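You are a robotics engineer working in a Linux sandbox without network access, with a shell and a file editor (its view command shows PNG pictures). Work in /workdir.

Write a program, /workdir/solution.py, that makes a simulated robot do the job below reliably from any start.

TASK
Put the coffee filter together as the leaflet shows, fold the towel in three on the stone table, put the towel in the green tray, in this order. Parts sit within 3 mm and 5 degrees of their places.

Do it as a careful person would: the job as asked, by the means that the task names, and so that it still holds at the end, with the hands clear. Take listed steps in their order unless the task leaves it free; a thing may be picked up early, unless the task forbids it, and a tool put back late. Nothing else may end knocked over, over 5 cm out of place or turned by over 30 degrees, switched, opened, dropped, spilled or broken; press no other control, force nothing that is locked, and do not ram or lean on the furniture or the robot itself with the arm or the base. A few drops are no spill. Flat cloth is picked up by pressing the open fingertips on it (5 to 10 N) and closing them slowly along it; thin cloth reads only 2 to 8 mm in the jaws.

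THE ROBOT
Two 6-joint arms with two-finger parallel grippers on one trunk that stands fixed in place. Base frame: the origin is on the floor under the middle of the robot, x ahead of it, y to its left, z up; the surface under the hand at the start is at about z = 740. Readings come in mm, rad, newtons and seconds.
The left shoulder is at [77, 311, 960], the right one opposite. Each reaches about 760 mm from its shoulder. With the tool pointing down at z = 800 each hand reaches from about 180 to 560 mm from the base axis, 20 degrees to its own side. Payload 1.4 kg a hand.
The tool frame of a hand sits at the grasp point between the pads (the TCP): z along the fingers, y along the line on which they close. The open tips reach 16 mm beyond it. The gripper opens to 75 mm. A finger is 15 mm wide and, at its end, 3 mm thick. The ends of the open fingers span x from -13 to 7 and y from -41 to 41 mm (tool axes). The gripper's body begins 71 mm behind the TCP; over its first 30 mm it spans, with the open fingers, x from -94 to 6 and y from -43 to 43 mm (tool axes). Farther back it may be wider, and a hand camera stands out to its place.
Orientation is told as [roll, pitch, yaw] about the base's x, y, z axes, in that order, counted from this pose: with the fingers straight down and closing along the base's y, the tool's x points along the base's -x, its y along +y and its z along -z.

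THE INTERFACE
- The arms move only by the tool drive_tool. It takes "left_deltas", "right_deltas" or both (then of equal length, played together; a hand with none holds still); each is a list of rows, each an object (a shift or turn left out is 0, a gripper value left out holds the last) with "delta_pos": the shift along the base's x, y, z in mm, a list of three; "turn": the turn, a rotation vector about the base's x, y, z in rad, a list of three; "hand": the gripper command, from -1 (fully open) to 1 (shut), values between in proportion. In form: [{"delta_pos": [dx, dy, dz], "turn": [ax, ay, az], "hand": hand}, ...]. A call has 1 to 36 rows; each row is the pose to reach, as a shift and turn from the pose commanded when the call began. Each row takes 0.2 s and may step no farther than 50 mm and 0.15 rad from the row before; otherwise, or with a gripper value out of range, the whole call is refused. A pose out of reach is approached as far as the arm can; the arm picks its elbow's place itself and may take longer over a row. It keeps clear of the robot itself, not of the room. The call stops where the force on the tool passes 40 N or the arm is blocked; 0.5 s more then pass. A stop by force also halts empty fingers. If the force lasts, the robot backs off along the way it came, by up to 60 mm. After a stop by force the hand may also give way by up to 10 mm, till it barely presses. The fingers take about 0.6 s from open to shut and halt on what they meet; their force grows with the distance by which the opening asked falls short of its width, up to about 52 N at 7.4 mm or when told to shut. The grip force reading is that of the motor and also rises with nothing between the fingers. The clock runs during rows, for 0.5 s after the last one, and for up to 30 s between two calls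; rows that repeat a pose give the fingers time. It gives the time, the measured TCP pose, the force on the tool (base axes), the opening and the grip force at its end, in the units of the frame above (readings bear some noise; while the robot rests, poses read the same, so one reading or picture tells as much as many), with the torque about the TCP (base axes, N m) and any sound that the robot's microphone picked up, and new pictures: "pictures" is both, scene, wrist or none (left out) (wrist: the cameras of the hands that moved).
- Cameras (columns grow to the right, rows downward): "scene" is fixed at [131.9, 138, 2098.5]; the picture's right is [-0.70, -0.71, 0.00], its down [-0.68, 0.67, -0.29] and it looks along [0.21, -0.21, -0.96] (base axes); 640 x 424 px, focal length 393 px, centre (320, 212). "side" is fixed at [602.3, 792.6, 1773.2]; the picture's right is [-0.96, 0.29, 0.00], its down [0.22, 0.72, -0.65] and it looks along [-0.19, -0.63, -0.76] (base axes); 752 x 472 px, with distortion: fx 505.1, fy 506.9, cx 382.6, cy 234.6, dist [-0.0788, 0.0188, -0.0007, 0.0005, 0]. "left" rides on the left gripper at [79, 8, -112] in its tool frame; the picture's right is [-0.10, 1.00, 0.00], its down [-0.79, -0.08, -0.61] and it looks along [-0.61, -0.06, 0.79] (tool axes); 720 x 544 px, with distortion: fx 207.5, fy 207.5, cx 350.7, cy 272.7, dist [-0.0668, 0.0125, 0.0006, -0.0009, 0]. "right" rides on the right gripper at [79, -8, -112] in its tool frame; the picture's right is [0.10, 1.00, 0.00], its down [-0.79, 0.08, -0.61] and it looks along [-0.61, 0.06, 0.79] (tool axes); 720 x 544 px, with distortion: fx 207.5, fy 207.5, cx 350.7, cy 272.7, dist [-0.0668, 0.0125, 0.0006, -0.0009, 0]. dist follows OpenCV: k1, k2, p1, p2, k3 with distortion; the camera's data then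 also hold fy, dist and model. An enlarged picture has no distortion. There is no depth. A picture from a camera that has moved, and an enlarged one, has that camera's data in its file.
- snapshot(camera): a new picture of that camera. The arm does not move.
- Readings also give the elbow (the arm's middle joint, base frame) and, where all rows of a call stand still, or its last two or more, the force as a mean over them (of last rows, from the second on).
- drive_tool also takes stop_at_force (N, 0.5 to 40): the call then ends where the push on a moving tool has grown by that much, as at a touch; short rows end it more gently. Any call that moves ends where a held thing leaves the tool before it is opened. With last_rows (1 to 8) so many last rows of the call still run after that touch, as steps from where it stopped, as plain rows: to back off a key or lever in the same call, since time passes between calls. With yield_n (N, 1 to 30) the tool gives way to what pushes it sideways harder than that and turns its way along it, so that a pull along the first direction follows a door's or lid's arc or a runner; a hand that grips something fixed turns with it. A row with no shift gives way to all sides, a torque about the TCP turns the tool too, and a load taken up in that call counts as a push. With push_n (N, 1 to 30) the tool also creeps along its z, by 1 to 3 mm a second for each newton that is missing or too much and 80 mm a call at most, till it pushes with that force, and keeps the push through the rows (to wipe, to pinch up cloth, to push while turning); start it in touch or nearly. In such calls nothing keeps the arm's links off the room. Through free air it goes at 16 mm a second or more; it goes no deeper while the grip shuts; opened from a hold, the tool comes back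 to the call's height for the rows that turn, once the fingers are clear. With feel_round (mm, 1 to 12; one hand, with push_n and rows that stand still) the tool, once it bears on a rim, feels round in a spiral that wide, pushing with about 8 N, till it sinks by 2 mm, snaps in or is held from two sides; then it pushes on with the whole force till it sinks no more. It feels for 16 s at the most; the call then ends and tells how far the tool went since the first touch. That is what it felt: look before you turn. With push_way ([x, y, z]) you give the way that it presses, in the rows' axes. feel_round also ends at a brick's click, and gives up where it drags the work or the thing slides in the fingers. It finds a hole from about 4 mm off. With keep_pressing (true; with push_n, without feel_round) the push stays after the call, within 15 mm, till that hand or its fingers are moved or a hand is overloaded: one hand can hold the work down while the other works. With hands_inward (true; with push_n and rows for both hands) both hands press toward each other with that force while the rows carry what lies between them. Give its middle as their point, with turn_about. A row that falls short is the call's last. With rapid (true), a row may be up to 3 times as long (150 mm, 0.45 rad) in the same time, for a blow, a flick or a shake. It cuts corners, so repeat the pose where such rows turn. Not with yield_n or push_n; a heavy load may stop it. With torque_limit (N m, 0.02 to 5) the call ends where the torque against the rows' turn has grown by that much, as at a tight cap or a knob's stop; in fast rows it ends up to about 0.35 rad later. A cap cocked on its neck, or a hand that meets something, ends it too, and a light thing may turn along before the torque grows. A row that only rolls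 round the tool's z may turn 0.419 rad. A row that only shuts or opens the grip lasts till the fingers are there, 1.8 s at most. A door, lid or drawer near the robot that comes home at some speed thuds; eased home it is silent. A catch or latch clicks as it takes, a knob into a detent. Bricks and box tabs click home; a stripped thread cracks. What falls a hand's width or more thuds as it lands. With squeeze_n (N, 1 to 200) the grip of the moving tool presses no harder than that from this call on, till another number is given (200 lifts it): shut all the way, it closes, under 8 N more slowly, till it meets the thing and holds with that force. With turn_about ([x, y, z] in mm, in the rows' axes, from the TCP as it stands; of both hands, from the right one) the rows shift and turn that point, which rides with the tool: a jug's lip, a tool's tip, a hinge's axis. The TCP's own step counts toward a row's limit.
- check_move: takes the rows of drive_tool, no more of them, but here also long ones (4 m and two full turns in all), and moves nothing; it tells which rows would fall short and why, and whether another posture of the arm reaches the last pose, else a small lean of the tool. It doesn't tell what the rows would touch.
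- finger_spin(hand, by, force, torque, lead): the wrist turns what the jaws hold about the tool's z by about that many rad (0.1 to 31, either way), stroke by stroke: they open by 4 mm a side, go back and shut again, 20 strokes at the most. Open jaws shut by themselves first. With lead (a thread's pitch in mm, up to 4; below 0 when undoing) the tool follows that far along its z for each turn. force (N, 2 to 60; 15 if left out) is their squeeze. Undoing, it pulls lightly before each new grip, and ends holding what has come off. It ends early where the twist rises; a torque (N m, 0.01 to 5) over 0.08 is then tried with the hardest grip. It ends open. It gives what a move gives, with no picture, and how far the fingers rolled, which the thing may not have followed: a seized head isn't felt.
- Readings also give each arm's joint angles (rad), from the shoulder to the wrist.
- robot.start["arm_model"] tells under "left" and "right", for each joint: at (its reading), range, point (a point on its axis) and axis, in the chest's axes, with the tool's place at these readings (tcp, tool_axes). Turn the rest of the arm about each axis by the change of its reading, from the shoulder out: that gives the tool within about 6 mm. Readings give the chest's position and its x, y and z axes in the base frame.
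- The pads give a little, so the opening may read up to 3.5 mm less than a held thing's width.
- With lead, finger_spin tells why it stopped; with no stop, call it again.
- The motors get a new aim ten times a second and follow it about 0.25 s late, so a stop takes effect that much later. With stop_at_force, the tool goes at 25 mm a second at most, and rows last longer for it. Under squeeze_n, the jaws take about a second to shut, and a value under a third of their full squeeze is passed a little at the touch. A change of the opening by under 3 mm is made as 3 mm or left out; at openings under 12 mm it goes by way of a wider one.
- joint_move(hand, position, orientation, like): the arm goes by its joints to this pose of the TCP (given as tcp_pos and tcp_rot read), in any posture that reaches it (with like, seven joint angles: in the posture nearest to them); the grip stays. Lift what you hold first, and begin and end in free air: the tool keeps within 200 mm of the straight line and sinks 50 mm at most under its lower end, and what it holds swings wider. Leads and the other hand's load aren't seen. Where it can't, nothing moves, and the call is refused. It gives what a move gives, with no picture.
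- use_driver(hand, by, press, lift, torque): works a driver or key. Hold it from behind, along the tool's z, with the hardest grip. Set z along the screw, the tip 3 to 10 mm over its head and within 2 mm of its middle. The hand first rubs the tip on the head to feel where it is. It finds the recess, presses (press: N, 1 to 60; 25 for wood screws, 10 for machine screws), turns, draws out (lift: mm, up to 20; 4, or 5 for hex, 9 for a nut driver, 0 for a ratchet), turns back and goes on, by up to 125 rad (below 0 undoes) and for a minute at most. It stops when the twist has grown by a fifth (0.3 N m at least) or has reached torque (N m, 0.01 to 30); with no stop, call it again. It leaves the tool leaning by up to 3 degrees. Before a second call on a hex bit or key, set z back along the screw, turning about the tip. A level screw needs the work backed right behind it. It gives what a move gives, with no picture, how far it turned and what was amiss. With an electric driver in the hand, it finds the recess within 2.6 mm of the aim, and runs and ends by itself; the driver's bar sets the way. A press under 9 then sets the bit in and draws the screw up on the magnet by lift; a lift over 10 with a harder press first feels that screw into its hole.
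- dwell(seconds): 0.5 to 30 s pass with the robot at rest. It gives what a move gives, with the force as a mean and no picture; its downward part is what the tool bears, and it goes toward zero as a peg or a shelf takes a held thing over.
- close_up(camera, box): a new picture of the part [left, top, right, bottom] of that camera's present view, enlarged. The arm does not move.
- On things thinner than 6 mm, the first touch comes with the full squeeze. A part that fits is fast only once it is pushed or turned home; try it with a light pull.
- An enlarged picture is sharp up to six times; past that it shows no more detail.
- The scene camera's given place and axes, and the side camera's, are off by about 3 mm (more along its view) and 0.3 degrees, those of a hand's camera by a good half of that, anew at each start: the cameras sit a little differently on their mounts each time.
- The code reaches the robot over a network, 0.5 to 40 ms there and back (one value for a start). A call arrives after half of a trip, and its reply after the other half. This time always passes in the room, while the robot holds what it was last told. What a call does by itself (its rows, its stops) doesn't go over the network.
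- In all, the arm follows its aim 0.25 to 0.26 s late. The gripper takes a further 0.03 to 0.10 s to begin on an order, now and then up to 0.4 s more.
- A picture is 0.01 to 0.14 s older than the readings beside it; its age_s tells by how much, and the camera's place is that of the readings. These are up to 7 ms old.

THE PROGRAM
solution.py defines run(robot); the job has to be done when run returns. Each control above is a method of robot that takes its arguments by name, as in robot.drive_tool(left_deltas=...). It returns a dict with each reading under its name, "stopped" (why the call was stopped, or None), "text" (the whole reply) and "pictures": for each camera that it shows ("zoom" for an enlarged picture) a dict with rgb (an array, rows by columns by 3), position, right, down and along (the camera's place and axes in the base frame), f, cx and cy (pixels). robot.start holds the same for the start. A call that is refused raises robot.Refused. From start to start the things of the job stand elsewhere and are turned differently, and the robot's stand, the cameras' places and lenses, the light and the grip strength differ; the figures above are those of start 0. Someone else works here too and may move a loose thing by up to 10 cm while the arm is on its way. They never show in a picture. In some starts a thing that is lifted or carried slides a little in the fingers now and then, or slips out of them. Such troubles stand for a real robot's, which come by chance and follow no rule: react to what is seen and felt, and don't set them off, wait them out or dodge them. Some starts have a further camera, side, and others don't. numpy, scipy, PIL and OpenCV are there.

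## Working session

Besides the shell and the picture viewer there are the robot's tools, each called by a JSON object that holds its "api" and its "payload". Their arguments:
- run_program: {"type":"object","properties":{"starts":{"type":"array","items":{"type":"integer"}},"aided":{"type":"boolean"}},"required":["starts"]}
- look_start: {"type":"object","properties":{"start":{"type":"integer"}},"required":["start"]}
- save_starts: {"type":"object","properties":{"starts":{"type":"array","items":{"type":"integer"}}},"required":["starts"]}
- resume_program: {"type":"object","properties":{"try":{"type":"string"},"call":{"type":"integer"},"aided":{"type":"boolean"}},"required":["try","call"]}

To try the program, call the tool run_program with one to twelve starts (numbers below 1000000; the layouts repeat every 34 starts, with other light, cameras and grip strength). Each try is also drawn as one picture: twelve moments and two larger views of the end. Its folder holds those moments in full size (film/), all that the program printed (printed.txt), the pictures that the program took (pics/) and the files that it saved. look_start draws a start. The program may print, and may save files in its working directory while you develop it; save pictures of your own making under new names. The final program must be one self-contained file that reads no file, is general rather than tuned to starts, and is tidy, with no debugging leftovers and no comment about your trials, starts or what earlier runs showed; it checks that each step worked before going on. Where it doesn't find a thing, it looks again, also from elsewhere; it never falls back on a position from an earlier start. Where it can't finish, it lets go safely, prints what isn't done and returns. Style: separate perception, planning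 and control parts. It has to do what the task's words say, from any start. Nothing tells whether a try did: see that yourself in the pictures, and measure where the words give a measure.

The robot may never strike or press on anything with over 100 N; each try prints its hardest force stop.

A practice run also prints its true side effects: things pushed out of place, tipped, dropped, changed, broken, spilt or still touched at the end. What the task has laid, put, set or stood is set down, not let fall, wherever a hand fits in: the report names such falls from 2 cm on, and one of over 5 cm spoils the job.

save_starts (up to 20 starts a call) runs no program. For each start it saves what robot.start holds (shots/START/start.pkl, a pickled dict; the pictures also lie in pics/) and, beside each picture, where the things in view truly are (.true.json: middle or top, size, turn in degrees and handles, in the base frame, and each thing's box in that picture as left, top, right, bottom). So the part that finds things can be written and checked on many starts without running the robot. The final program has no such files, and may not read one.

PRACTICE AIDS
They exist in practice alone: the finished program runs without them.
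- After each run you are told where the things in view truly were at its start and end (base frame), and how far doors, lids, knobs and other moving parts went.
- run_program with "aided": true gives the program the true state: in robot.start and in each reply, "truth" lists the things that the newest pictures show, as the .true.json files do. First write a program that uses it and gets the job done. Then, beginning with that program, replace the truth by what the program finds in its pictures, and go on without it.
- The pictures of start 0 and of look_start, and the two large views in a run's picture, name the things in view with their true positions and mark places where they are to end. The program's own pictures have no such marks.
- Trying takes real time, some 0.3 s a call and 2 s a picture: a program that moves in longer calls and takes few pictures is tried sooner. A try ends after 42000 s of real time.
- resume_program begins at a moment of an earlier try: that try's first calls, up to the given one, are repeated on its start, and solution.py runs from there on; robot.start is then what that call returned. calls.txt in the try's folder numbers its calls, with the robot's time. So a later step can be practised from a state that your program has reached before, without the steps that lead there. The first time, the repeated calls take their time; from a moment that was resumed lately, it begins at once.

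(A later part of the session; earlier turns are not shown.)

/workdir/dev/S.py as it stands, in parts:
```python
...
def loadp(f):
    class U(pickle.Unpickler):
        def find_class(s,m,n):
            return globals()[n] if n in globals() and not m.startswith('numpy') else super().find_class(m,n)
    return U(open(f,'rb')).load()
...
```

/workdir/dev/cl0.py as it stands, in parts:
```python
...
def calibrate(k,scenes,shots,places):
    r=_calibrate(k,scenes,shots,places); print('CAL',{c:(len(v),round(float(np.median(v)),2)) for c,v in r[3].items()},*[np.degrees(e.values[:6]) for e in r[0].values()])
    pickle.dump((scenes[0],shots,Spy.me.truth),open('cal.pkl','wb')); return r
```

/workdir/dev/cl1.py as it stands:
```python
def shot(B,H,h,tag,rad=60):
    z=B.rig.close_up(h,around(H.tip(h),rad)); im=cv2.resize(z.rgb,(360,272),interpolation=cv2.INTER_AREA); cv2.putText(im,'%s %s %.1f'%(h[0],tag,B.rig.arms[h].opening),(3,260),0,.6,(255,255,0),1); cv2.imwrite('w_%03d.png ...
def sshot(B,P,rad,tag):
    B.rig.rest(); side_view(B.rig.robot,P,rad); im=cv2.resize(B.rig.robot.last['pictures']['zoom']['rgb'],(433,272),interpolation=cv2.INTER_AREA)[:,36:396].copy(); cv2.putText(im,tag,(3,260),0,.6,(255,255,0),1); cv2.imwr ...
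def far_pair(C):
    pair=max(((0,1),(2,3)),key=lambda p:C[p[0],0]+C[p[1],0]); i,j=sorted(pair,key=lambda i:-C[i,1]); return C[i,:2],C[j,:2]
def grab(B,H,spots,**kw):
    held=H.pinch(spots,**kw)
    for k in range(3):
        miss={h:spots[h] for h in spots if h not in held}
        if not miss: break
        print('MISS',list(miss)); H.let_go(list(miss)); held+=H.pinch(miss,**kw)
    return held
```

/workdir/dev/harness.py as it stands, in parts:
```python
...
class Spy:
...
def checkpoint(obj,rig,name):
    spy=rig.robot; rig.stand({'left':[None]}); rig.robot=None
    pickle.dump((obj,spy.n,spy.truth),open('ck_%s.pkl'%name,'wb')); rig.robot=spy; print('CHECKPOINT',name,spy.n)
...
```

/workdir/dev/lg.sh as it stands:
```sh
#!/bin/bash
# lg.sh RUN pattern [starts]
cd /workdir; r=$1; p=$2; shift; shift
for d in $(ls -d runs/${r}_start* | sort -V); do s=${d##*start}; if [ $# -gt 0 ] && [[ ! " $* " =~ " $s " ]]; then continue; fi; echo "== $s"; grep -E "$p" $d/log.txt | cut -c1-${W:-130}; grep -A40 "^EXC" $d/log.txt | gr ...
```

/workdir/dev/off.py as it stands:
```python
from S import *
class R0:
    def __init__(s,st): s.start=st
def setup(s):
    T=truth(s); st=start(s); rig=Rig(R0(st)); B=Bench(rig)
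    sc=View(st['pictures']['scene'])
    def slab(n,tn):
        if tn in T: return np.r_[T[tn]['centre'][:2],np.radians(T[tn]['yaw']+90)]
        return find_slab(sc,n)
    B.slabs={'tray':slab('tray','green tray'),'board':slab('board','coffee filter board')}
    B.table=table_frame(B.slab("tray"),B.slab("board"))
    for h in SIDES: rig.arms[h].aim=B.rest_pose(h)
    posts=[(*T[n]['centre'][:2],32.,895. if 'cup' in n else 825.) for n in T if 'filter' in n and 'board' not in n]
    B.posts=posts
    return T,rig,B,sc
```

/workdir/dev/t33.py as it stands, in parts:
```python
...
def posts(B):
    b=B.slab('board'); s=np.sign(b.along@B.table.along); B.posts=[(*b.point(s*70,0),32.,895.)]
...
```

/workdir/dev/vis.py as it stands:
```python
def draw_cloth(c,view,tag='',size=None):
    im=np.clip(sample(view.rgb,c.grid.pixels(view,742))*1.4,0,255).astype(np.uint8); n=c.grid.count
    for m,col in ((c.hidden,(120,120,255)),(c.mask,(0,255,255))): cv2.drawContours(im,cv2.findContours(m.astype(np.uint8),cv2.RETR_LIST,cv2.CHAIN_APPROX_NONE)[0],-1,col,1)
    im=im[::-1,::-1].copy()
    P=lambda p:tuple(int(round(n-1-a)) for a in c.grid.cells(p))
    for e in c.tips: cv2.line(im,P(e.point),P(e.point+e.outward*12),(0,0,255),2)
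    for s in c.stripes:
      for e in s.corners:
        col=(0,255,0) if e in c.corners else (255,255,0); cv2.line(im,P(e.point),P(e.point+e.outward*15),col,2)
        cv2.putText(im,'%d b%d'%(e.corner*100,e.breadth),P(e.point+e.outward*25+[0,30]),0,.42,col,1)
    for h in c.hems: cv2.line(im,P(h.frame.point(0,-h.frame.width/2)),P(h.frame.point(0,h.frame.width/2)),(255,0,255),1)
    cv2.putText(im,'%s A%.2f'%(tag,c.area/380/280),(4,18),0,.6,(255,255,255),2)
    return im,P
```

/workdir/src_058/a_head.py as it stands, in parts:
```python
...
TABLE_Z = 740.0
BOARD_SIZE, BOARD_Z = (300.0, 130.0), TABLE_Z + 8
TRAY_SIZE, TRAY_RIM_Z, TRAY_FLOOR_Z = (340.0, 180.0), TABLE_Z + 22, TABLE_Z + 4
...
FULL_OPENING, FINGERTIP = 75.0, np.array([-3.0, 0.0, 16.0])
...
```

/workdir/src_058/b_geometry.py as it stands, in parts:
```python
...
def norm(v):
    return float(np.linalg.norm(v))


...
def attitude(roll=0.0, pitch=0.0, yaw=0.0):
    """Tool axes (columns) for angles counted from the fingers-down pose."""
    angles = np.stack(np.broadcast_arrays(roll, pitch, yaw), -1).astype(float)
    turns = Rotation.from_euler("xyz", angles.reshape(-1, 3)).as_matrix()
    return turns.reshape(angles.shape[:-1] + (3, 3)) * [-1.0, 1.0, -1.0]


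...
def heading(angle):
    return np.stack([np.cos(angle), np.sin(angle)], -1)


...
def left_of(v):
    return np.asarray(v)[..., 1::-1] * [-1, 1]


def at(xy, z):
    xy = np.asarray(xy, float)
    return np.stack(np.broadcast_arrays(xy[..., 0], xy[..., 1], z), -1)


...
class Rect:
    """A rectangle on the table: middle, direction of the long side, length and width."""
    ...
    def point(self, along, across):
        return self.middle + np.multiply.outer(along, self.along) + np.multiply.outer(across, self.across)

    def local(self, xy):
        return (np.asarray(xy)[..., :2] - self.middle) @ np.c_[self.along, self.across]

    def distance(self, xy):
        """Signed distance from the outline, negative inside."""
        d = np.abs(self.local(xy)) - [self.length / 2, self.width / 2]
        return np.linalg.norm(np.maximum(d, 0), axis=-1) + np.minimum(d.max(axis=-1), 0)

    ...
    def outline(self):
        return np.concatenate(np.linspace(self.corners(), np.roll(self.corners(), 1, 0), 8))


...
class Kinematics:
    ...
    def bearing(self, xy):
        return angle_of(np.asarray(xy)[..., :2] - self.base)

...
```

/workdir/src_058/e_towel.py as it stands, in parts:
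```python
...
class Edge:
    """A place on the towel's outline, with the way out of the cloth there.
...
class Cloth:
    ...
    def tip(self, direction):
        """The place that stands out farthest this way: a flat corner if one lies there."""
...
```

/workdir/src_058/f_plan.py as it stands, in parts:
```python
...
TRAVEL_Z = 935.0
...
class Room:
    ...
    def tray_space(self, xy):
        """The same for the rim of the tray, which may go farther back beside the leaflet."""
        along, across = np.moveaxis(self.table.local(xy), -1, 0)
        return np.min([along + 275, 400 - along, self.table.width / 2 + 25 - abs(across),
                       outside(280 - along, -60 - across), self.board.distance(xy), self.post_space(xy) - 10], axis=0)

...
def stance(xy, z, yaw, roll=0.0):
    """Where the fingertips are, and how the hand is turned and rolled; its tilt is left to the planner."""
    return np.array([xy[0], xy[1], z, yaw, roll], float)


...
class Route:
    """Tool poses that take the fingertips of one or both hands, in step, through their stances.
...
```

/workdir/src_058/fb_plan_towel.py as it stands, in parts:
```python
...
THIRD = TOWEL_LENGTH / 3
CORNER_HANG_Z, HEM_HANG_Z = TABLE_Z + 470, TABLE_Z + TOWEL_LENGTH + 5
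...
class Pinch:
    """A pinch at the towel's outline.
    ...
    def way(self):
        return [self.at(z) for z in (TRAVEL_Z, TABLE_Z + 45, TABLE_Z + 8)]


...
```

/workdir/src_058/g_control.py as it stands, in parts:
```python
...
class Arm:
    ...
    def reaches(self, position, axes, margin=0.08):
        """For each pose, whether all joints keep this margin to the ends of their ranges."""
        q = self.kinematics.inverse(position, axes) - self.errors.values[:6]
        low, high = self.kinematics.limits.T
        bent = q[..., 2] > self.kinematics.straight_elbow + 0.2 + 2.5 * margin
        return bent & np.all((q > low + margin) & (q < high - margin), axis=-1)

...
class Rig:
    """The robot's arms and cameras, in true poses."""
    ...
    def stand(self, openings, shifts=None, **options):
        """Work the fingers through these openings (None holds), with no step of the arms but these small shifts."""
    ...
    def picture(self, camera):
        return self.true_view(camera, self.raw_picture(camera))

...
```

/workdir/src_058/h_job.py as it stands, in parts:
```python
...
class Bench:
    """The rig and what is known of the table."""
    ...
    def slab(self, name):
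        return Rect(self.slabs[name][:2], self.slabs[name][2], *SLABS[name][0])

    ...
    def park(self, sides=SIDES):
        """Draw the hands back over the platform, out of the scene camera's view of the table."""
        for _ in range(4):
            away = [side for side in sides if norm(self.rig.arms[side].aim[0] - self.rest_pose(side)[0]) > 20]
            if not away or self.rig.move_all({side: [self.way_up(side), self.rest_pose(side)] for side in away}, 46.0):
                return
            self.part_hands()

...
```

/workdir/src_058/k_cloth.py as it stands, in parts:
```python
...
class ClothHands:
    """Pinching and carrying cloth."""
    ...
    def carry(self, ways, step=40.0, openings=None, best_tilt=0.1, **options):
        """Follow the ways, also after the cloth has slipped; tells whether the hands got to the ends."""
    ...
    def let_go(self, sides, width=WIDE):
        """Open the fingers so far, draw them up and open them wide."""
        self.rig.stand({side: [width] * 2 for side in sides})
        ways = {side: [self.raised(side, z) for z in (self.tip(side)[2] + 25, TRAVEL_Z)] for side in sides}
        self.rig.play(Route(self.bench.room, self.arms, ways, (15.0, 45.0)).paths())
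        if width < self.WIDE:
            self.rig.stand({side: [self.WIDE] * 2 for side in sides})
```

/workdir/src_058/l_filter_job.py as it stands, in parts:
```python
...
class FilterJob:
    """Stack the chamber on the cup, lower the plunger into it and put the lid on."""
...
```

View /workdir/dev/m.png

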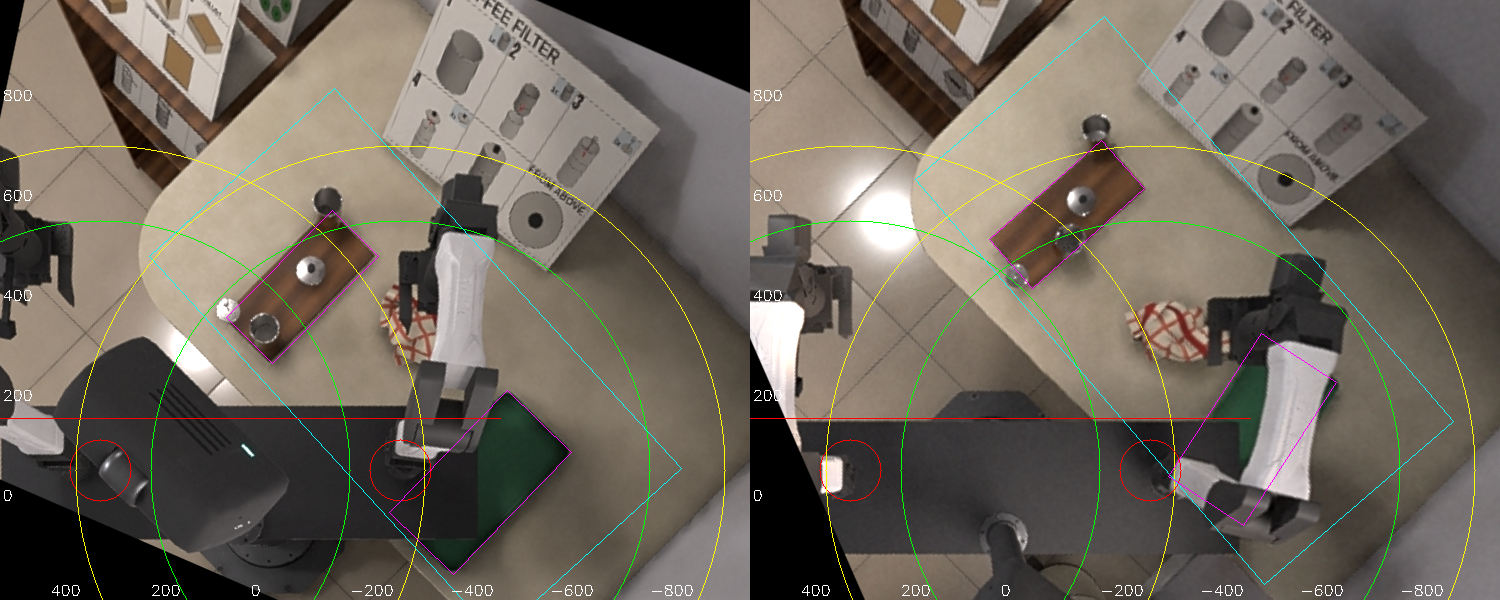

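```bash
cd /workdir/dev; ls ../notes; cat > t75.py <<'EOF'
from off import *
T,rig,B,sc=setup(32); arm=rig.arms['left']
print('limits',arm.kinematics.limits.T, 'wrist',arm.kinematics.wrist, arm.kinematics.links)
r=np.arange(300,800,5.)
for z in (0,110,400):
  print('z',z,' rows: yaw-bearing; cols (tilt,roll)')
  combos=[(t,ro) for ro in (0,-.25,-.5) for t in (0.,.5,.8,1.1)]
  print('     ',' '.join('%4.1f/%4.2f'%(t,-ro) for t,ro in combos))
  for d in (0,30,45,55,70,85):
    b=np.radians(-45); out=[]
    for t,ro in combos:
        ax=attitude(ro,-t,b+np.radians(d)); p=at(arm.kinematics.base+r[:,None]*heading(b),TABLE_Z+z)-ax@FINGERTIP
        ok=arm.reaches(p,np.broadcast_to(ax,(len(r),3,3))); out.append(r[ok].max() if ok.any() else 0)
    print('%5d'%d,' '.join('%9d'%o for o in out))
p=Pinch(Edge((0,0),(0,1),layers=3),0.); print('left-edge roll',p.roll)
EOF
python3 t75.py; grep -h PINCH ../runs/057_start17[23]/log.txt | head -5 | cut -c1-220; cat tw.py | head -120
```

```text
solution_058.py
limits [[-2.58 -1.54  0.03 -1.54  0.03 -2.06]
 [ 3.02  2.06  3.05  1.54  3.11  2.06]] wrist [ -44.02    0.09 -166.29] [264.   252.27  74.05]
z 0  rows: yaw-bearing; cols (tilt,roll)
       0.0/0.00  0.5/0.00  0.8/0.00  1.1/0.00  0.0/0.25  0.5/0.25  0.8/0.25  1.1/0.25  0.0/0.50  0.5/0.50  0.8/0.50  1.1/0.50
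    0       480       610       680       730       480       605       670       720       470       585       650       700
   30       485       600       655       700       515       625       685       725       535       645       700       735
   45       490       585       630       670       535       625       675       710       570       660       705       735
   55       500       570       605       635       545       625       660       690       590       665       700       725
   70       505       550       565       570       565       610       630       645       620       665       685       700
   85       515       525       515         0       580       590       590       580       640       655       655       660
z 110  rows: yaw-bearing; cols (tilt,roll)
       0.0/0.00  0.5/0.00  0.8/0.00  1.1/0.00  0.0/0.25  0.5/0.25  0.8/0.25  1.1/0.25  0.0/0.50  0.5/0.50  0.8/0.50  1.1/0.50
    0       460       590       670       730       460       585       665       725       450       575       645       705
   30       465       580       645       705       495       610       675       730       520       630       695       740
   45       470       565       620       670       515       610       665       710       555       650       700       740
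   55       475       550       595       635       530       605       650       690       580       655       695       730
   70       485       530       550       560       545       595       620       645       605       655       680       705
   85       495       505       495         0       560       575       575       575       625       640       650       660
z 400  rows: yaw-bearing; cols (tilt,roll)
       0.0/0.00  0.5/0.00  0.8/0.00  1.1/0.00  0.0/0.25  0.5/0.25  0.8/0.25  1.1/0.25  0.0/0.50  0.5/0.50  0.8/0.50  1.1/0.50
    0         0         0       500       610         0         0       495       600         0         0       480       585
   30         0         0       465       575         0       370       510       610         0       445       540       630
   45         0         0       400       525         0       325       495       585         0       465       550       625
   55         0         0         0       475         0         0       475       560         0       475       545       615
   70         0         0         0         0         0         0         0       495         0       470       520       580
   85         0         0         0         0         0         0         0         0       385       440       475       515
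left-edge roll -0.22
PINCH #293 left tip V- b34 w62 op 2.9 tilt 0.48 err [  4.5 -14.6   2.8]
PINCH #306 right tip V- b38 w48 op 3.1 tilt 0.13 err [-1.1  3.4  1.5]
PINCH #333 left tip V- b37 w48 op 3.7 tilt 0.14 err [ 2.2 -6.4  2.1]
PINCH #349 right flat V- b49 w36 op 1.9 tilt 0.28 err [ 5.3 -5.6  1.9]
PINCH #378 right flat V- b55 w36 op 2.4 tilt 0.14 err [ 3.7  2.2 -0.6]
exec(open('/workdir/dev/vis.py').read())
DEV={}
def posts_from_truth(B):
    T=B.rig.robot.truth; B.posts=[(*(np.array(T[n]['centre'])+toff(B))[:2],32.,895. if 'cup' in n else 825.) for n in T if 'filter' in n and 'board' not in n and 'leaflet' not in n]
def tcorners(J): return np.array(J.rig.robot.truth['towel']['own_corners'])+toff(J.bench)
def put(im,txt): cv2.putText(im,txt,(4,432),0,.8,(0,0,0),4); cv2.putText(im,txt,(4,432),0,.8,(255,255,255),2)
_look=TowelJob.look
def dev_look(self,camera,*a,**k):
    c=_look(self,camera,*a,**k); spy=self.rig.robot; v=self.rig.true_view(camera,View(spy.last['pictures']['zoom'])); t=spy.truth['towel']; C=tcorners(self); tag=sys._getframe(1).f_code.co_name.replace('from_','')[:4]+'F'*bool(self.folded)+'H'*bool(self.by_hem)
    im,P0=draw_cloth(c,v,''); f=441/len(im); im=cv2.resize(im,(441,441)); P=lambda p:tuple(int(a*f) for a in P0(p))
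    put(im,'%d #%d %s o%.2f'%(start_no(),spy.n,tag,t['lies_open']))
    for i,p in enumerate(C): cv2.putText(im,str(i),P(p),0,.7,(255,0,255),2)
    TowelJob.im=(im,P,'top_%03d.png'%spy.n); cv2.imwrite(TowelJob.im[2],im[...,::-1])
    print('LOOK #%d'%spy.n,tag,np.c_[self.planner.lane.local(C),C[:,2]-740].astype(int).tolist(),[int(norm(C[i]-C[i-1])) for i in range(4)],t['lies_open'],t['top_z'],'hems',[(int(h.frame.width),len(h.corners),int(h.flaw),int(h.overhang)) for h in c.hems],{k:v for k,v in t.items() if k not in('name','centre','corners','own_corners','lies_open','top_z','box')} or '')
    pickle.dump((v,t,self.bench.slabs,toff(self.bench),c.grid.origin,c.grid.count,self.bench.table_colours[camera],self.planner.lane,tag,np.packbits(c.hidden)),open('look_%03d.pkl'%spy.n,'wb'))
    return c
TowelJob.look=dev_look
_pinch=ClothHands.pinch
def dev_pinch(self,pinches):
    if hasattr(TowelJob,'im'):
        im,P,f=TowelJob.im
        for h,p in pinches.items():
            d=left_of(heading(p.yaw))*p.width/2; cv2.line(im,P(p.xy-d),P(p.xy+d),(0,0,0),3); cv2.putText(im,h[0].upper(),P(p.xy+d),0,.8,(0,0,0),2)
        cv2.imwrite(f,im[...,::-1])
    held=_pinch(self,pinches)
    for h,p in pinches.items():
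        print('PINCH #%d'%self.rig.robot.n,h,'flat' if p.edge.flat else 'end' if p.edge.body is not None else 'tip','V%s b%d w%d'%(getattr(p.edge,'v','-'),p.edge.breadth,p.width),'op',self.arms[h].opening,'tilt %.2f'%np.arccos(-self.arms[h].aim[1][2,2]),'err',np.r_[(self.tip(h)[:2]-p.xy-p.sweep)@np.c_[heading(p.yaw),left_of(heading(p.yaw))],self.tip(h)[2]-740])
        if DEV.get('shots') and p.edge.flat: shot(self.bench,self,h,'',45)
    return held
ClothHands.pinch=dev_pinch
def side_top(J,tag,P=None,rad=330):
    B=J.bench; B.rig.rest(); side_view(B.rig.robot,at(J.planner.lane.point(-90,0),930) if P is None else P,rad); im=B.rig.robot.last['pictures']['zoom']['rgb']; w=im.shape[1]; im=cv2.resize(im[:,w//2-236:w//2+236],(441,441))
    im=np.clip(im*1.3,0,255).astype(np.uint8); put(im,'%d #%d %s'%(start_no(),B.rig.robot.n,tag)); cv2.imwrite('top_%03d.png'%B.rig.robot.n,im[...,::-1])
def holds(J):
    C=tcorners(J); return {h:(int(np.linalg.norm(C-J.hands.tip(h),axis=1).argmin()),int(np.linalg.norm(C-J.hands.tip(h),axis=1).min()),J.rig.arms[h].opening) for h in J.hands.holding(SIDES)}
_hl=hang_length
def hang_length(view,tip,table):
    L=_hl(view,tip,table); J=DEV['J']; C=tcorners(J); print('HANG #%d est %d true %d'%(J.rig.robot.n,L,tip[2]-C[:,2].min()),holds(J))
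    pickle.dump((view,tip,table,C),open('hang_%03d.pkl'%J.rig.robot.n,'wb')); return L
_spread=TowelJob.stretch
def dev_spread(self,*q):
    a=self.span; DEV['T']=[]; s=_spread(self,*q); self.rig.picture('scene'); print('SPREAD #%d'%self.rig.robot.n,int(a),int(self.span),holds(self),DEV['T'][-2:],'hang',int(self.hands.tip('left')[2]-tcorners(self)[:,2].min()),'of',int(self.hands.tip('left')[2]-740)); return s
TowelJob.stretch=dev_spread
_ten=ClothHands.tension
def dev_ten(self):
    t=_ten(self); DEV['T'].append((int(self.span()),round(float(t),1))); return t
ClothHands.tension=dev_ten
_press=ClothHands.press
def dev_press(self,w,sh,sq):
    if sq>20: print('STIFF',{h:self.arms[h].opening for h in w})
    _press(self,w,sh,sq)
ClothHands.press=dev_press
_pd=TowelJob.put_down
def dev_pd(self):
    import traceback; e=sys.exc_info(); spy=self.rig.robot
    print('TROUBLE #%d'%spy.n,e[1],'>'.join(f.name for f in traceback.extract_tb(e[2]) if 'dev_' not in f.name))
    self.rig.robot=None; pickle.dump(self,open('trouble_%03d.pkl'%spy.n,'wb')); self.rig.robot=spy; _pd(self)
TowelJob.put_down=dev_pd
_sv=TowelJob.survey
def dev_sv(self):
    self.bench.park()
    if self.folded: checkpoint(self,self.rig,'f_%d'%(self.rig.robot.n+1))
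    if self.rig.robot.t>DEV.get('limit',1e9): raise SystemError('time')
    return _sv(self)
TowelJob.survey=dev_sv
for _n in ('from_one_hand','from_both_hands'):
    def _w(f):
        def dev_g(J):
            if J.rig.robot.t>DEV.get('limit',1e9)+60: raise SystemError('time')
            return f(J)
        return dev_g
    setattr(TowelJob,_n,_w(getattr(TowelJob,_n)))
def true_err(C):
    best=None
    for m in (1,-1):
        I=np.array([(0,140*m),(0,-140*m),(THIRD,-140*m),(THIRD,140*m)],float); I-=I.mean(0); X=C[:,:2]-C[:,:2].mean(0)
        a=np.arctan2(np.sum(I[:,0]*X[:,1]-I[:,1]*X[:,0]),np.sum(I*X)); e=np.linalg.norm(I@rotation([0,0,a])[:2,:2].T-X,axis=1)
        if best is None or e.max()<best.max(): best=e
    return best
_flaw=Cloth.fold_flaw
def dev_flaw(self):
    J=DEV['J']; f=_flaw(self); b=self.box(); C=tcorners(J); t=J.bench.slab('tray')
    print('PACKET #%d t%d flaw %.0f true'%(J.rig.robot.n,J.rig.robot.t,f),true_err(C).astype(int),'hems %d %d'%(norm(C[0]-C[1]),norm(C[2]-C[3])),'%d x %d'%(b.length,b.width),'out %d'%t.distance(self.points).max(),'at',t.local(b.middle).astype(int),'z',int(C[:,2].max()-740)); return f
Cloth.fold_flaw=dev_flaw
_so=ClothHands.smooth_out
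def dev_so(self,*a):
    J=DEV['J']; C=tcorners(J); op=[self.arms[h].opening for h in SIDES]; sp=self.span(); _so(self,*a); self.rig.picture('scene'); D=tcorners(J); i=min((0,2),key=lambda i:norm(D[i]+D[i+1]-self.tip('left')-self.tip('right')))
    print('WIPE #%d'%self.rig.robot.n,sys._getframe(1).f_code.co_name,op,'span %d hem before %d after %d z'%(sp,norm(C[i]-C[i+1]),norm(D[i]-D[i+1])),(D[i:i+2,2]-740).astype(int))
ClothHands.smooth_out=dev_so
_st=TowelJob.slide_tray
def dev_st(self,goal):
    spy=self.rig.robot; n=spy.n; ok=_st(self,goal); self.bench.park(); self.rig.picture('scene'); t=spy.truth['green tray']
    c=np.array(t['centre'])+toff(self.bench); print('TRAY #%d-%d'%(n,spy.n),'off',goal.local(c).astype(int),'turn %.0f'%np.degrees(wrap(np.radians(t['yaw']+90)-goal.angle,np.pi)),'z',t['centre'][2],ok); return ok
TowelJob.slide_tray=dev_st
_carry=ClothHands.carry
def dev_carry(self,ways,*a,**k):
    r=_carry(self,ways,*a,**k); f=sys._getframe(1).f_code.co_name
    if f=='draw' and len(ways['left'])==1: print('LIFTED',[self.arms[h].opening for h in SIDES])
    elif f=='draw': side_top(DEV['J'],'drawn',self.tip('left')/2+self.tip('right')/2-[40,0,0],210); print('DRAWN inset %d'%DEV.get('inset',-1),[self.arms[h].opening for h in SIDES],r)
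    if f=='slide': print('SLIDE',r,self.arms['right'].opening,self.arms['right'].force)
    return r
ClothHands.carry=dev_carry
_di=TowelPlanner.draw_in
def dev_di(self,packet,inset,*a): DEV['inset']=inset; return _di(self,packet,inset,*a)
TowelPlanner.draw_in=dev_di
```

```bash
cd /workdir/dev; cat harness.py | cut -c1-260; echo ----; cat e20.py; echo ----; cat e34.py; grep -n "^def " cl0.py cl1.py fl.py | cut -c1-120; cat mk.sh; cat ../runs/0[45]*/log.txt | grep "^PINCH" | python3 -c "
import sys,re,numpy as np
D=[(float(re.search(r'tilt (\S+)',l)[1]),float(re.search(r'op (\S+)',l)[1]),l.split()[3]) for l in sys.stdin]
for k in('flat','tip','end'):
  print(k,[(round(a,1),'%d/%d'%(sum(o>1.15 for t,o,kk in D if a<=t<a+.1 and kk==k),sum(1 for t,o,kk in D if a<=t<a+.1 and kk==k))) for a in np.arange(0,.9,.1)])"
```

```text
# ---- development harness
import os, sys, time, pickle
np.set_printoptions(precision=1,suppress=True,linewidth=170)
def start_no(): return int(os.getcwd().split('_start')[1].split('_')[0])
def _register():
    import types
    m=types.ModuleType(__name__); m.__dict__.update(globals()); sys.modules[__name__]=m
class Spy:
    def __init__(s,robot):
        _register(); Spy.me=s
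        s.r=robot; s.start=robot.start; s.Refused=robot.Refused; s.n=0; s.t0=time.time(); s.t=0
        s.truth={t['name']:t for t in robot.start.get('truth',[])}
        sys.stdout=open('log.txt','w',buffering=1)
    def __getattr__(s,name):
        if name.startswith('__'): raise AttributeError(name)
        def call(**kw):
            r=getattr(s.r,name)(**kw); s.n+=1; s.last=r; s.t=r.get('time_s',s.t)
            for t in r.get('truth',[]): s.truth[t['name']]=t
            notes=[l for l in r.get('text','').split('\n') if not l.startswith(('time_s','left_','right_','chest','left joints allow','right joints allow','taken','every row')) and 'of its own' not in l and l.strip()]
            if name=='drive_tool':
                print('#%d t=%.0f/%.0f'%(s.n,s.t,time.time()-s.t0),*['%s[%d] %s F%s op %s'%(h[0],len(kw[h+'_deltas']),r[h+'_tcp_pos'],r[h+'_contact_force'],r[h+'_opening']) for h in SIDES if h+'_deltas' in kw],{k:v for k,v in kw.items() if 'deltas' not in k} o
            elif notes and name!='dwell': print('#%d'%s.n,name,*[n[:220] for n in notes])
            return r
        return call
def checkpoint(obj,rig,name):
    spy=rig.robot; rig.stand({'left':[None]}); rig.robot=None
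    pickle.dump((obj,spy.n,spy.truth),open('ck_%s.pkl'%name,'wb')); rig.robot=spy; print('CHECKPOINT',name,spy.n)
def restore(robot,run,name):
    _register()
    obj,n,truth=pickle.load(open('/workdir/runs/%s_start%d/ck_%s.pkl'%(run,start_no(),name),'rb'))
    spy=Spy(robot); spy.n=n; spy.truth=truth; obj.rig.robot=spy; return obj
def side_view(spy,P,rad):
    if not hasattr(Spy,'sv'): Spy.sv=View(spy.start['pictures']['side'] if 'side' in spy.start.get('pictures',{}) else spy.snapshot(camera='side')['pictures']['side'])
    v=Spy.sv; u=v.project(np.array(P,float)); h=v.size*np.clip(2*rad*v.focal[0]/norm(v.position-P)/v.size[1],1/6,.95)/2; u=np.clip(u,h,v.size-h)
    spy.close_up(camera='side',box=[int(a) for a in np.r_[u-h,u+h]])
----
_FI,_TI,_job=FilterJob.__init__,TowelJob.__init__,run
def dev_fi(self,B): checkpoint(B,B.rig,'cal'); _FI(self,B); FD['J']=self
def dev_ti(self,B):
    note(FD['J'],'END'); B.park(); checkpoint(B,B.rig,'filter'); DEV['limit']=B.rig.robot.t+LIMIT; DEV['t0']=B.rig.robot.t; DEV['J']=self; _TI(self,B)
FilterJob.__init__,TowelJob.__init__=dev_fi,dev_ti
_fpd=FilterJob.put_down
def dev_fpd(self):
    if sys.exc_info()[1]: print('FILTERFAIL',sys.exc_info()[1])
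    _fpd(self)
FilterJob.put_down=dev_fpd
LIMIT=2600
def run(robot):
    spy=Spy(robot); _job(spy); print('DONE t%d towel %d'%(spy.t,spy.t-DEV.get('t0',0)))
----
def wake(robot,run,name):
    J=restore(robot,run,name); rig=J.rig
    for a in rig.arms.values(): a.read(robot.start); a.aim=a.pose; a.unsure=True
    rig.still=False; DEV['J']=J; return J
CK={161:376,165:413,167:644,162:368,163:371}
_wp=ClothHands.wipe
def dev_wp(self,side,*a):
    J=DEV['J']; t=J.planner.lane; f=lambda:np.c_[t.local(tcorners(J)),tcorners(J)[:,2]-740].astype(int).tolist()
    if side=='left': self.rig.picture('scene'); print('WP before',f())
    else: print('WP press',self.tip('left')[2]-740,self.arms['left'].force)
    _wp(self,side,*a); self.rig.picture('scene'); print('WP',side,f(),t.local(self.tip(side)),self.tip('left')[2]-740,self.arms['left'].force)
    side_top(J,'wp '+side,self.tip('left')/2+self.tip('right')/2-[40,0,0],210)
ClothHands.wipe=dev_wp
def run(robot):
    J=wake(robot,'052','f_%d'%CK[start_no()]); J.home=J.errand.home; DEV['limit']=1e9; J.thin_grips=J.wedged_grips=0
    for k in range(4):
        n=J.thin_grips+J.wedged_grips; J.from_table()
        if n==J.thin_grips+J.wedged_grips: break
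    c=J.survey(); c.fold_flaw()
cl0.py:1:def toff(B):
cl0.py:3:def look(B,rad=260,park=True,tag=''):
cl0.py:11:def calibrate(k,scenes,shots,places):
cl1.py:1:def shot(B,H,h,tag,rad=60):
cl1.py:3:def sshot(B,P,rad,tag):
cl1.py:5:def far_pair(C):
cl1.py:7:def grab(B,H,spots,**kw):
fl.py:3:def track(self,guess,*a,**kw):
fl.py:17:def note(J,tag,x=0,side=False):
fl.py:25:def logged(cls,name):
fl.py:32:def shows_knob(self,p):
fl.py:36:def knob_contrast(self,p):
fl.py:40:def is_firm(h):
fl.py:50:def lying_tube(kind,sights,middle,ground):
fl.py:55:def snap(J,tag):
fl.py:58:def dev_grip(J,part,a):
fl.py:62:def dev_rel(J,kind):
fl.py:69:def upturned_lid(sights,middle,ground):
#!/bin/bash
# usage: mk.sh [dev files...] -> solution.py = src/*.py + dev files
cd /workdir/dev; if [ $# -gt 0 ]; then cat $(LC_ALL=C ls ../src/*.py) "$@" z_wrap.py; else cat $(LC_ALL=C ls ../src/*.py); fi > /workdir/solution.py; python3 -m py_compile /workdir/solution.py
flat [(np.float64(0.0), '27/31'), (np.float64(0.1), '559/606'), (np.float64(0.2), '86/93'), (np.float64(0.3), '52/56'), (np.float64(0.4), '28/29'), (np.float64(0.5), '18/18'), (np.float64(0.6), '9/12'), (np.float64(0.7), '1/1'), (np.float64(0.8), '0/0')]
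tip [(np.float64(0.0), '39/39'), (np.float64(0.1), '353/355'), (np.float64(0.2), '221/221'), (np.float64(0.3), '18/19'), (np.float64(0.4), '4/4'), (np.float64(0.5), '3/3'), (np.float64(0.6), '1/1'), (np.float64(0.7), '0/0'), (np.float64(0.8), '0/0')]
end [(np.float64(0.0), '0/1'), (np.float64(0.1), '153/208'), (np.float64(0.2), '10/18'), (np.float64(0.3), '8/10'), (np.float64(0.4), '4/4'), (np.float64(0.5), '6/7'), (np.float64(0.6), '2/2'), (np.float64(0.7), '2/2'), (np.float64(0.8), '0/0')]
```

```bash
cd /workdir/dev; cat > e40.py <<'EOF'
def tell(B,tag):
    B.park(); B.rig.picture('scene'); T=B.rig.robot.truth; print('STATE',tag,{n.split()[-1]:(T[n]['centre'],T[n].get('yaw'),T[n].get('tilt')) for n in T if 'filter' in n})
def drag(B,H,xy,way,push):
    arm=B.rig.arms['right']; yaw=arm.kinematics.bearing(xy+way/2)
    H.carry({'right':[stance(xy,z,yaw) for z in (TRAVEL_Z,BOARD_Z+40,BOARD_Z+8)]},(45.,40.,14.),{'right':70.},best_tilt=0.55)
    B.rig.stand({'right':[None]*8},push_n=push,push_way=[0,0,-1]); print('TIP',H.tip('right'))
    sh=np.linspace(0,1,14)
    B.rig.stand({'right':[None]*14},{'right':np.outer(sh,at(way,0))},push_n=push,push_way=[0,0,-1]); print('TIP',H.tip('right'),'want',xy+way)
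    B.posts=[(B.posts[0][0]+way[0],B.posts[0][1]+way[1],*B.posts[0][2:])]
    H.let_go(['right'],70.)
def run(robot):
    spy=Spy(robot); B=Bench(Rig(spy)); B.calibrate(); checkpoint(B,B.rig,'cal')
    F=FilterJob(B); FD['J']=F; F.run(); B.park(); checkpoint(B,B.rig,'filter'); tell(B,'built')
    H=ClothHands(B); board=B.slab('board'); way=110*B.table.across; print('posts',B.posts,board.middle,board.local(B.posts[0][:2]))
    c=[board.point(a,b) for a in range(-120,121,10) for b in (-25,0,25)]
    xy=min((p for p in c if norm(p-B.posts[0][:2])>115),key=lambda p:norm(p-board.middle+25*B.table.across))
    drag(B,H,xy,way,6.); tell(B,'out')
    drag(B,H,xy+way,-way,12.); tell(B,'back')
EOF
./mk.sh harness.py cl0.py cl1.py fl.py tw.py e40.py; cat z_wrap.py
```

```text
_run=run
def run(robot):
    import traceback
    try: _run(robot)
    except Exception: print('EXC',traceback.format_exc())
```

{"api": "run_program", "payload": {"starts": [48,66], "aided": true}}

```text
start 48: the program ran to its end; ended at 289 s after 288 calls; force stops 0; side effects: none; picture: runs/059_start48/film.png
truly, at the start (base frame, mm): plain filter cup middle [322.0, -41.0, 777.0], turned 1.0 degrees; pierced filter chamber middle [556.0, -161.0, 782.0], turned -131.0 degrees; filter plunger middle [375.0, 34.0, 773.0], turned 134.0 degrees; filter lid middle [451.0, -129.0, 761.0], turned 45.0 degrees; towel middle [319.0, -360.0, 762.0], its own corners [[338.0, -398.0, 741.0], [236.0, -412.0, 741.0], [274.0, -429.0, 776.0], [438.0, -299.0, 741.0]], 21% lying open; stone table top [350.0, -421.0, 740.0], turned -135.0 degrees; green tray middle [35.0, -461.0, 751.0], turned -134.0 degrees; coffee filter board middle [426.0, -105.0, 744.0], turned -135.0 degrees
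truly, at the end (base frame, mm): plain filter cup middle [385.0, -15.0, 777.0], turned 10.0 degrees; pierced filter chamber middle [385.0, -15.0, 833.0], turned -97.0 degrees; filter plunger middle [384.0, -16.0, 831.0], turned 153.0 degrees; filter lid middle [386.0, -15.0, 873.0], turned 77.0 degrees; towel middle [319.0, -360.0, 762.0], its own corners [[338.0, -398.0, 741.0], [236.0, -412.0, 741.0], [274.0, -429.0, 776.0], [438.0, -299.0, 741.0]], 21% lying open; stone table top [350.0, -421.0, 740.0], turned -135.0 degrees; green tray middle [35.0, -461.0, 751.0], turned -134.0 degrees

start 66: the program ran to its end; ended at 130 s after 120 calls; force stops 0; side effects: none; picture: runs/059_start66/film.png
truly, at the start (base frame, mm): plain filter cup middle [718.0, -186.0, 775.0], turned 18.0 degrees; pierced filter chamber middle [506.0, -131.0, 782.0], turned 25.0 degrees; filter plunger middle [444.0, -28.0, 770.0], turned 42.0 degrees; filter lid middle [596.0, -161.0, 761.0], turned 41.0 degrees; towel middle [334.0, -346.0, 768.0], its own corners [[361.0, -383.0, 741.0], [281.0, -419.0, 741.0], [308.0, -426.0, 763.0], [321.0, -259.0, 791.0]], 17% lying open; stone table top [456.0, -456.0, 740.0], turned -135.0 degrees; towel tray top [141.0, -505.0, 744.0], turned -123.0 degrees; green tray middle [141.0, -505.0, 751.0], turned -123.0 degrees; coffee filter board middle [573.0, -135.0, 744.0], turned -139.0 degrees
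truly, at the end (base frame, mm): plain filter cup middle [718.0, -186.0, 775.0], turned 18.0 degrees; pierced filter chamber middle [506.0, -131.0, 782.0], turned 25.0 degrees; filter plunger middle [444.0, -28.0, 770.0], turned 42.0 degrees; filter lid middle [583.0, -158.0, 761.0], turned 43.0 degrees; towel middle [334.0, -346.0, 768.0], its own corners [[361.0, -383.0, 741.0], [281.0, -419.0, 741.0], [308.0, -426.0, 763.0], [321.0, -259.0, 791.0]], 17% lying open; stone table top [456.0, -456.0, 740.0], turned -135.0 degrees; towel tray top [141.0, -505.0, 744.0], turned -123.0 degrees; coffee filter board middle [573.0, -135.0, 744.0], turned -139.0 degrees; coffee filter leaflet middle [762.0, -490.0, 873.0], turned -133.0 degrees; snack board middle [824.0, -138.0, 504.0], turned -135.0 degrees
```

```bash
cd /workdir; W=330 dev/lg.sh 059 '^(STATE|TIP|posts|CHECK|EXC|STEP|CAL|Failure|<run)'; grep -A30 '^EXC' runs/059_start66/log.txt | grep -v '\^' | tail -8 | cut -c1-150; tail -22 runs/059_start48/log.txt | cut -c1-260 | grep push
```

```text
== 48
CAL {'right': (404, 0.35), 'left': (523, 0.77), 'scene': (139, 0.1)} [ 0.7 -0.8  1.5 -0.5 -0.5 -0.7] [-0.6  0.   0.3  1.6 -0.6  0.3]
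CHECKPOINT cal 48
STEP survey []  built 0 ['cup', 'chamber', 'plunger', 'lid']
STEP relocate ['cup'] True built 0 ['cup', 'chamber', 'plunger', 'lid']
STEP in_place ['chamber'] True built 1 ['plunger', 'lid']
STEP leave ['chamber'] True built 2 ['plunger', 'lid']
STEP add ['chamber'] True built 2 ['plunger', 'lid']
STEP knob True
STEP in_place ['plunger'] True built 2 ['lid']
STEP leave ['plunger'] True built 3 ['lid']
STEP add ['plunger'] True built 3 ['lid']
STEP lidknob 0.30
STEP in_place ['lid'] True built 3 []
STEP leave ['lid'] True built 4 []
STEP add ['lid'] True built 4 []
CHECKPOINT filter 270
STATE built {'cup': ([350.0, -28.0, 777.0], 0.0, 0), 'chamber': ([350.0, -28.0, 833.0], -107.0, 0), 'plunger': ([348.0, -30.0, 831.0], 143.0, 0), 'lid': ([350.0, -28.0, 873.0], 67.0, 0), 'board': ([426.0, -105.0, 744.0], -135.0, 0), 'leaflet': ([662.0, -494.0, 873.0], -129.0, 0)}
posts [(np.float64(342.4806044680996), np.float64(-27.127879703007896), np.float64(27.622276529165863), np.float64(891.9402124363002))] [ 418.7 -104.6] [-108.7    0.7]
TIP [ 407.8 -127.3  754.8]
TIP [496.  -52.4 751.6] want [489.9 -55.9]
STATE out {'cup': ([401.0, 7.0, 777.0], 16.0, 0), 'chamber': ([401.0, 6.0, 833.0], -91.0, 0), 'plunger': ([400.0, 5.0, 831.0], 159.0, 0), 'lid': ([401.0, 7.0, 873.0], 83.0, 0), 'board': ([495.0, -45.0, 744.0], -119.0, 0), 'leaflet': ([662.0, -494.0, 873.0], -129.0, 0)}
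TIP [491.4 -54.2 752.7]
TIP [ 449.  -102.6  749.1] want [ 408.  -129.3]
STATE back {'cup': ([385.0, -15.0, 777.0], 10.0, 0), 'chamber': ([385.0, -15.0, 833.0], -97.0, 0), 'plunger': ([384.0, -16.0, 831.0], 153.0, 0), 'lid': ([386.0, -15.0, 873.0], 77.0, 0), 'board': ([474.0, -76.0, 744.0], -124.0, 0), 'leaflet': ([662.0, -494.0, 873.0], -129.0, 0)}
== 66
CAL {'right': (539, 0.43), 'left': (602, 0.78), 'scene': (166, 0.23)} [-0.6 -0.3  0.5  1.9 -0.2  1. ] [ 0.3 -0.7  0.4 -0.6 -0.8 -0.1]
CHECKPOINT cal 48
STEP survey []  built 0 ['cup', 'chamber', 'plunger', 'lid']
STEP relocate ['cup'] True built 0 ['cup', 'chamber', 'plunger', 'lid']
STEP survey []  built 0 ['cup', 'chamber', 'plunger', 'lid']
STEP survey []  built 0 ['cup', 'chamber', 'plunger', 'lid']
EXC Traceback (most recent call last):
<run_path>.Failure: the hand has no room to take a part of the filter
run>run>run>advance>g>relocate>    raise Failure("the hand has no room to take a part of the filter")><run_path>.Failure: the hand has no room to take a part of the filter>
  File "solution.py", line 2182, in advance
    self.sited = self.relocate(part, move)
  File "solution.py", line 2973, in g
    r=f(s,*a,**k); print('STEP',name,[getattr(getattr(x,'kind',x),'name','') for x in a[:1]],r if isinstance(r,(bool,np.bool_)) else '','built',s.buil
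  File "solution.py", line 2439, in relocate
    raise Failure("the hand has no room to take a part of the filter")
<run_path>.Failure: the hand has no room to take a part of the filter

#274 t=262/355 r[8] [406.5, -125.6, 771.4] F[0.0, -0.2, 1.3] op 70.3 {'push_n': 6.0, 'push_way': [0, 0, -1]}
#275 t=266/361 r[14] [492.8, -49.1, 768.9] F[-5.0, -5.2, 8.8] op 70.0 {'push_n': 6.0, 'push_way': [0, 0, -1]}
#282 t=279/378 r[8] [488.2, -51.1, 769.4] F[-3.8, -2.6, 8.5] op 70.0 {'push_n': 12.0, 'push_way': [0, 0, -1]}
#283 t=282/385 r[14] [444.4, -101.7, 764.9] F[3.4, 3.7, 8.9] op 70.0 {'push_n': 12.0, 'push_way': [0, 0, -1]}
```

```bash
cd /workdir/dev; cat > t76.py <<'EOF'
from S import *
def lean(arm,xy,yaw):
    s=(xy-arm.kinematics.base)@left_of(heading(yaw)); return np.clip((s-np.clip(s,-330,330))/300,-.5,.5)
for s in (48,66):
    B,n,T=loadp(f'/workdir/runs/059_start{s}/ck_cal.pkl'); arms=B.rig.arms
    print(s,'table',B.table.middle,np.degrees(B.table.angle),B.table.width,B.slabs)
    home=B.slabs['board'].copy()
    for shift in (0,60,120,180):
        B.slabs['board']=home+np.r_[shift*B.table.across,0]; bd=B.slab('board'); B.posts=[(*min((bd.point(a,0) for a in(-115,115)),key=lambda p:p[0]),28.,892.)]
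        room=B.room; res=[]
        def fits(lane,places):
            ways={h:[stance(p,z,lane.angle,lean(a,p,lane.angle)*k) for al,z,sp,k in places for p in [lane.point(al,a.sign*sp/2)]] for h,a in arms.items()}
            r=Route(room,arms,ways,np.inf); return r.lack<=0
        for ang,x,y in itertools.product(np.arange(-.1,.51,.1),range(420,561,20),range(-340,-99,20)):
            lane=Rect((x,y),ang,0,0); pts=Rect(lane.point(-THIRD+10,0),ang,2*THIRD+20,280).outline()
            sp=min(room.board.distance(pts).min(),room.tray.distance(pts).min()+10,-room.table.distance(pts).max()+15)
            if sp<0: continue
            dock=max(room.tray_space(Rect(lane.point(-THIRD+115,-a),ang+np.pi/2,*TRAY_SIZE).outline()).min() for a in (0,20))
            if not fits(lane,[(-2*THIRD,TABLE_Z+105,270,1),(-THIRD,TABLE_Z,250,0)]): continue
            hang=max([a for a in(-90,-45,0,45) if fits(lane,[(a,HEM_HANG_Z+15,250,1)])],default=-999)
            pin=max([a for a in(-60,-30,0,30) if fits(lane,[(a,TABLE_Z,260,0)])],default=-999)
            rel=fits(lane,[(40,TABLE_Z+16,250,1)])
            res.append((min(hang,pin)+50*rel+min(dock,0),round(ang,1),x,y,'space',int(sp),'dock',int(dock),'hang',hang,'pinch',pin,'rel',rel))
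        print(' shift',shift,len(res))
        for r in sorted(res,key=lambda r:-r[0]-min(r[5],r[7])/100)[:4]: print('    ',*r[1:])
EOF
time python3 t76.py
```

```text
48 table [ 264.8  -330.06] -48.09132595121567 1030.21822474401 {'tray': array([  24.08, -458.77,   -0.78]), 'board': array([ 418.68, -104.61,   -0.79])}
 shift 0 0
 shift 60 2
     -0.1 460 -340 space 10 dock -30 hang 0 pinch -999 rel False
     0.0 460 -320 space 4 dock -36 hang 45 pinch -999 rel False
 shift 120 47
     0.1 460 -260 space 31 dock -20 hang 45 pinch 30 rel True
     0.0 460 -260 space 22 dock -26 hang 45 pinch 30 rel True
     -0.1 460 -260 space 14 dock -30 hang 45 pinch 30 rel True
     0.1 460 -240 space 17 dock -34 hang 45 pinch 30 rel True
 shift 180 166
     0.5 480 -200 space 77 dock 21 hang 45 pinch 30 rel True
     0.0 460 -260 space 69 dock 19 hang 45 pinch 30 rel True
     0.0 460 -240 space 54 dock 19 hang 45 pinch 30 rel True
     0.1 460 -260 space 61 dock 18 hang 45 pinch 30 rel True
66 table [ 398.82 -365.12] -48.52648097230341 1071.21333566978 {'tray': array([ 141.78, -505.57,   -0.56]), 'board': array([ 569.77, -127.27,   -0.84])}
 shift 0 7
     -0.1 480 -320 space 3 dock -33 hang 0 pinch -60 rel False
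     -0.1 480 -340 space 2 dock -19 hang -45 pinch -999 rel False
     0.0 480 -320 space 3 dock -27 hang 0 pinch -999 rel False
     -0.1 500 -340 space 12 dock -34 hang -45 pinch -999 rel False
 shift 60 41
     0.5 480 -200 space 2 dock 3 hang 45 pinch 30 rel True
     0.4 500 -220 space 9 dock -14 hang 45 pinch 30 rel True
     0.5 500 -180 space 0 dock -17 hang 45 pinch 30 rel True
     0.2 500 -260 space 5 dock -8 hang 45 pinch -30 rel True
 shift 120 65
     0.5 520 -180 space 13 dock 16 hang 45 pinch 30 rel True
     0.4 500 -220 space 9 dock 45 hang 45 pinch 30 rel True
     0.4 520 -200 space 8 dock 17 hang 45 pinch 30 rel True
     0.5 480 -200 space 2 dock 36 hang 45 pinch 30 rel True
 shift 180 65
     0.5 560 -160 space 25 dock 33 hang 45 pinch 30 rel True
     0.5 520 -180 space 13 dock 47 hang 45 pinch 30 rel True
     0.5 540 -160 space 12 dock 45 hang 45 pinch 30 rel True
     0.5 560 -140 space 10 dock 19 hang 45 pinch 30 rel True
real	0m15.694s
user	0m15.781s
sys	0m0.064s
```

```bash
cd /workdir; grep -A1 '^#28[1-4] ' runs/059_start48/log.txt | cut -c1-420; grep -n '^28[23]\b' runs/059_start48/calls.txt | cut -c1-300;  grep -n '^27[45]\b' runs/059_start48/calls.txt | cut -c1-300
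```

```text
#281 t=277/374 r[18] [486.7, -53.3, 770.5] F[-0.1, 0.4, 1.5] op 70.3 
#282 t=279/378 r[8] [488.2, -51.1, 769.4] F[-3.8, -2.6, 8.5] op 70.0 {'push_n': 12.0, 'push_way': [0, 0, -1]}
TIP [491.4 -54.2 752.7]
#283 t=282/385 r[14] [444.4, -101.7, 764.9] F[3.4, 3.7, 8.9] op 70.0 {'push_n': 12.0, 'push_way': [0, 0, -1]}
TIP [ 449.  -102.6  749.1] want [ 408.  -129.3]
#284 t=283/387 r[2] [444.1, -101.9, 764.9] F[3.6, 4.0, 9.3] op 70.3 
#285 t=285/391 r[8] [416.9, -122.1, 920.0] F[1.3, -0.3, 0.0] op 70.3 
282:282 278.9 s drive_tool
283:283 282.3 s drive_tool
274:274 262.4 s drive_tool
275:275 265.7 s drive_tool
```

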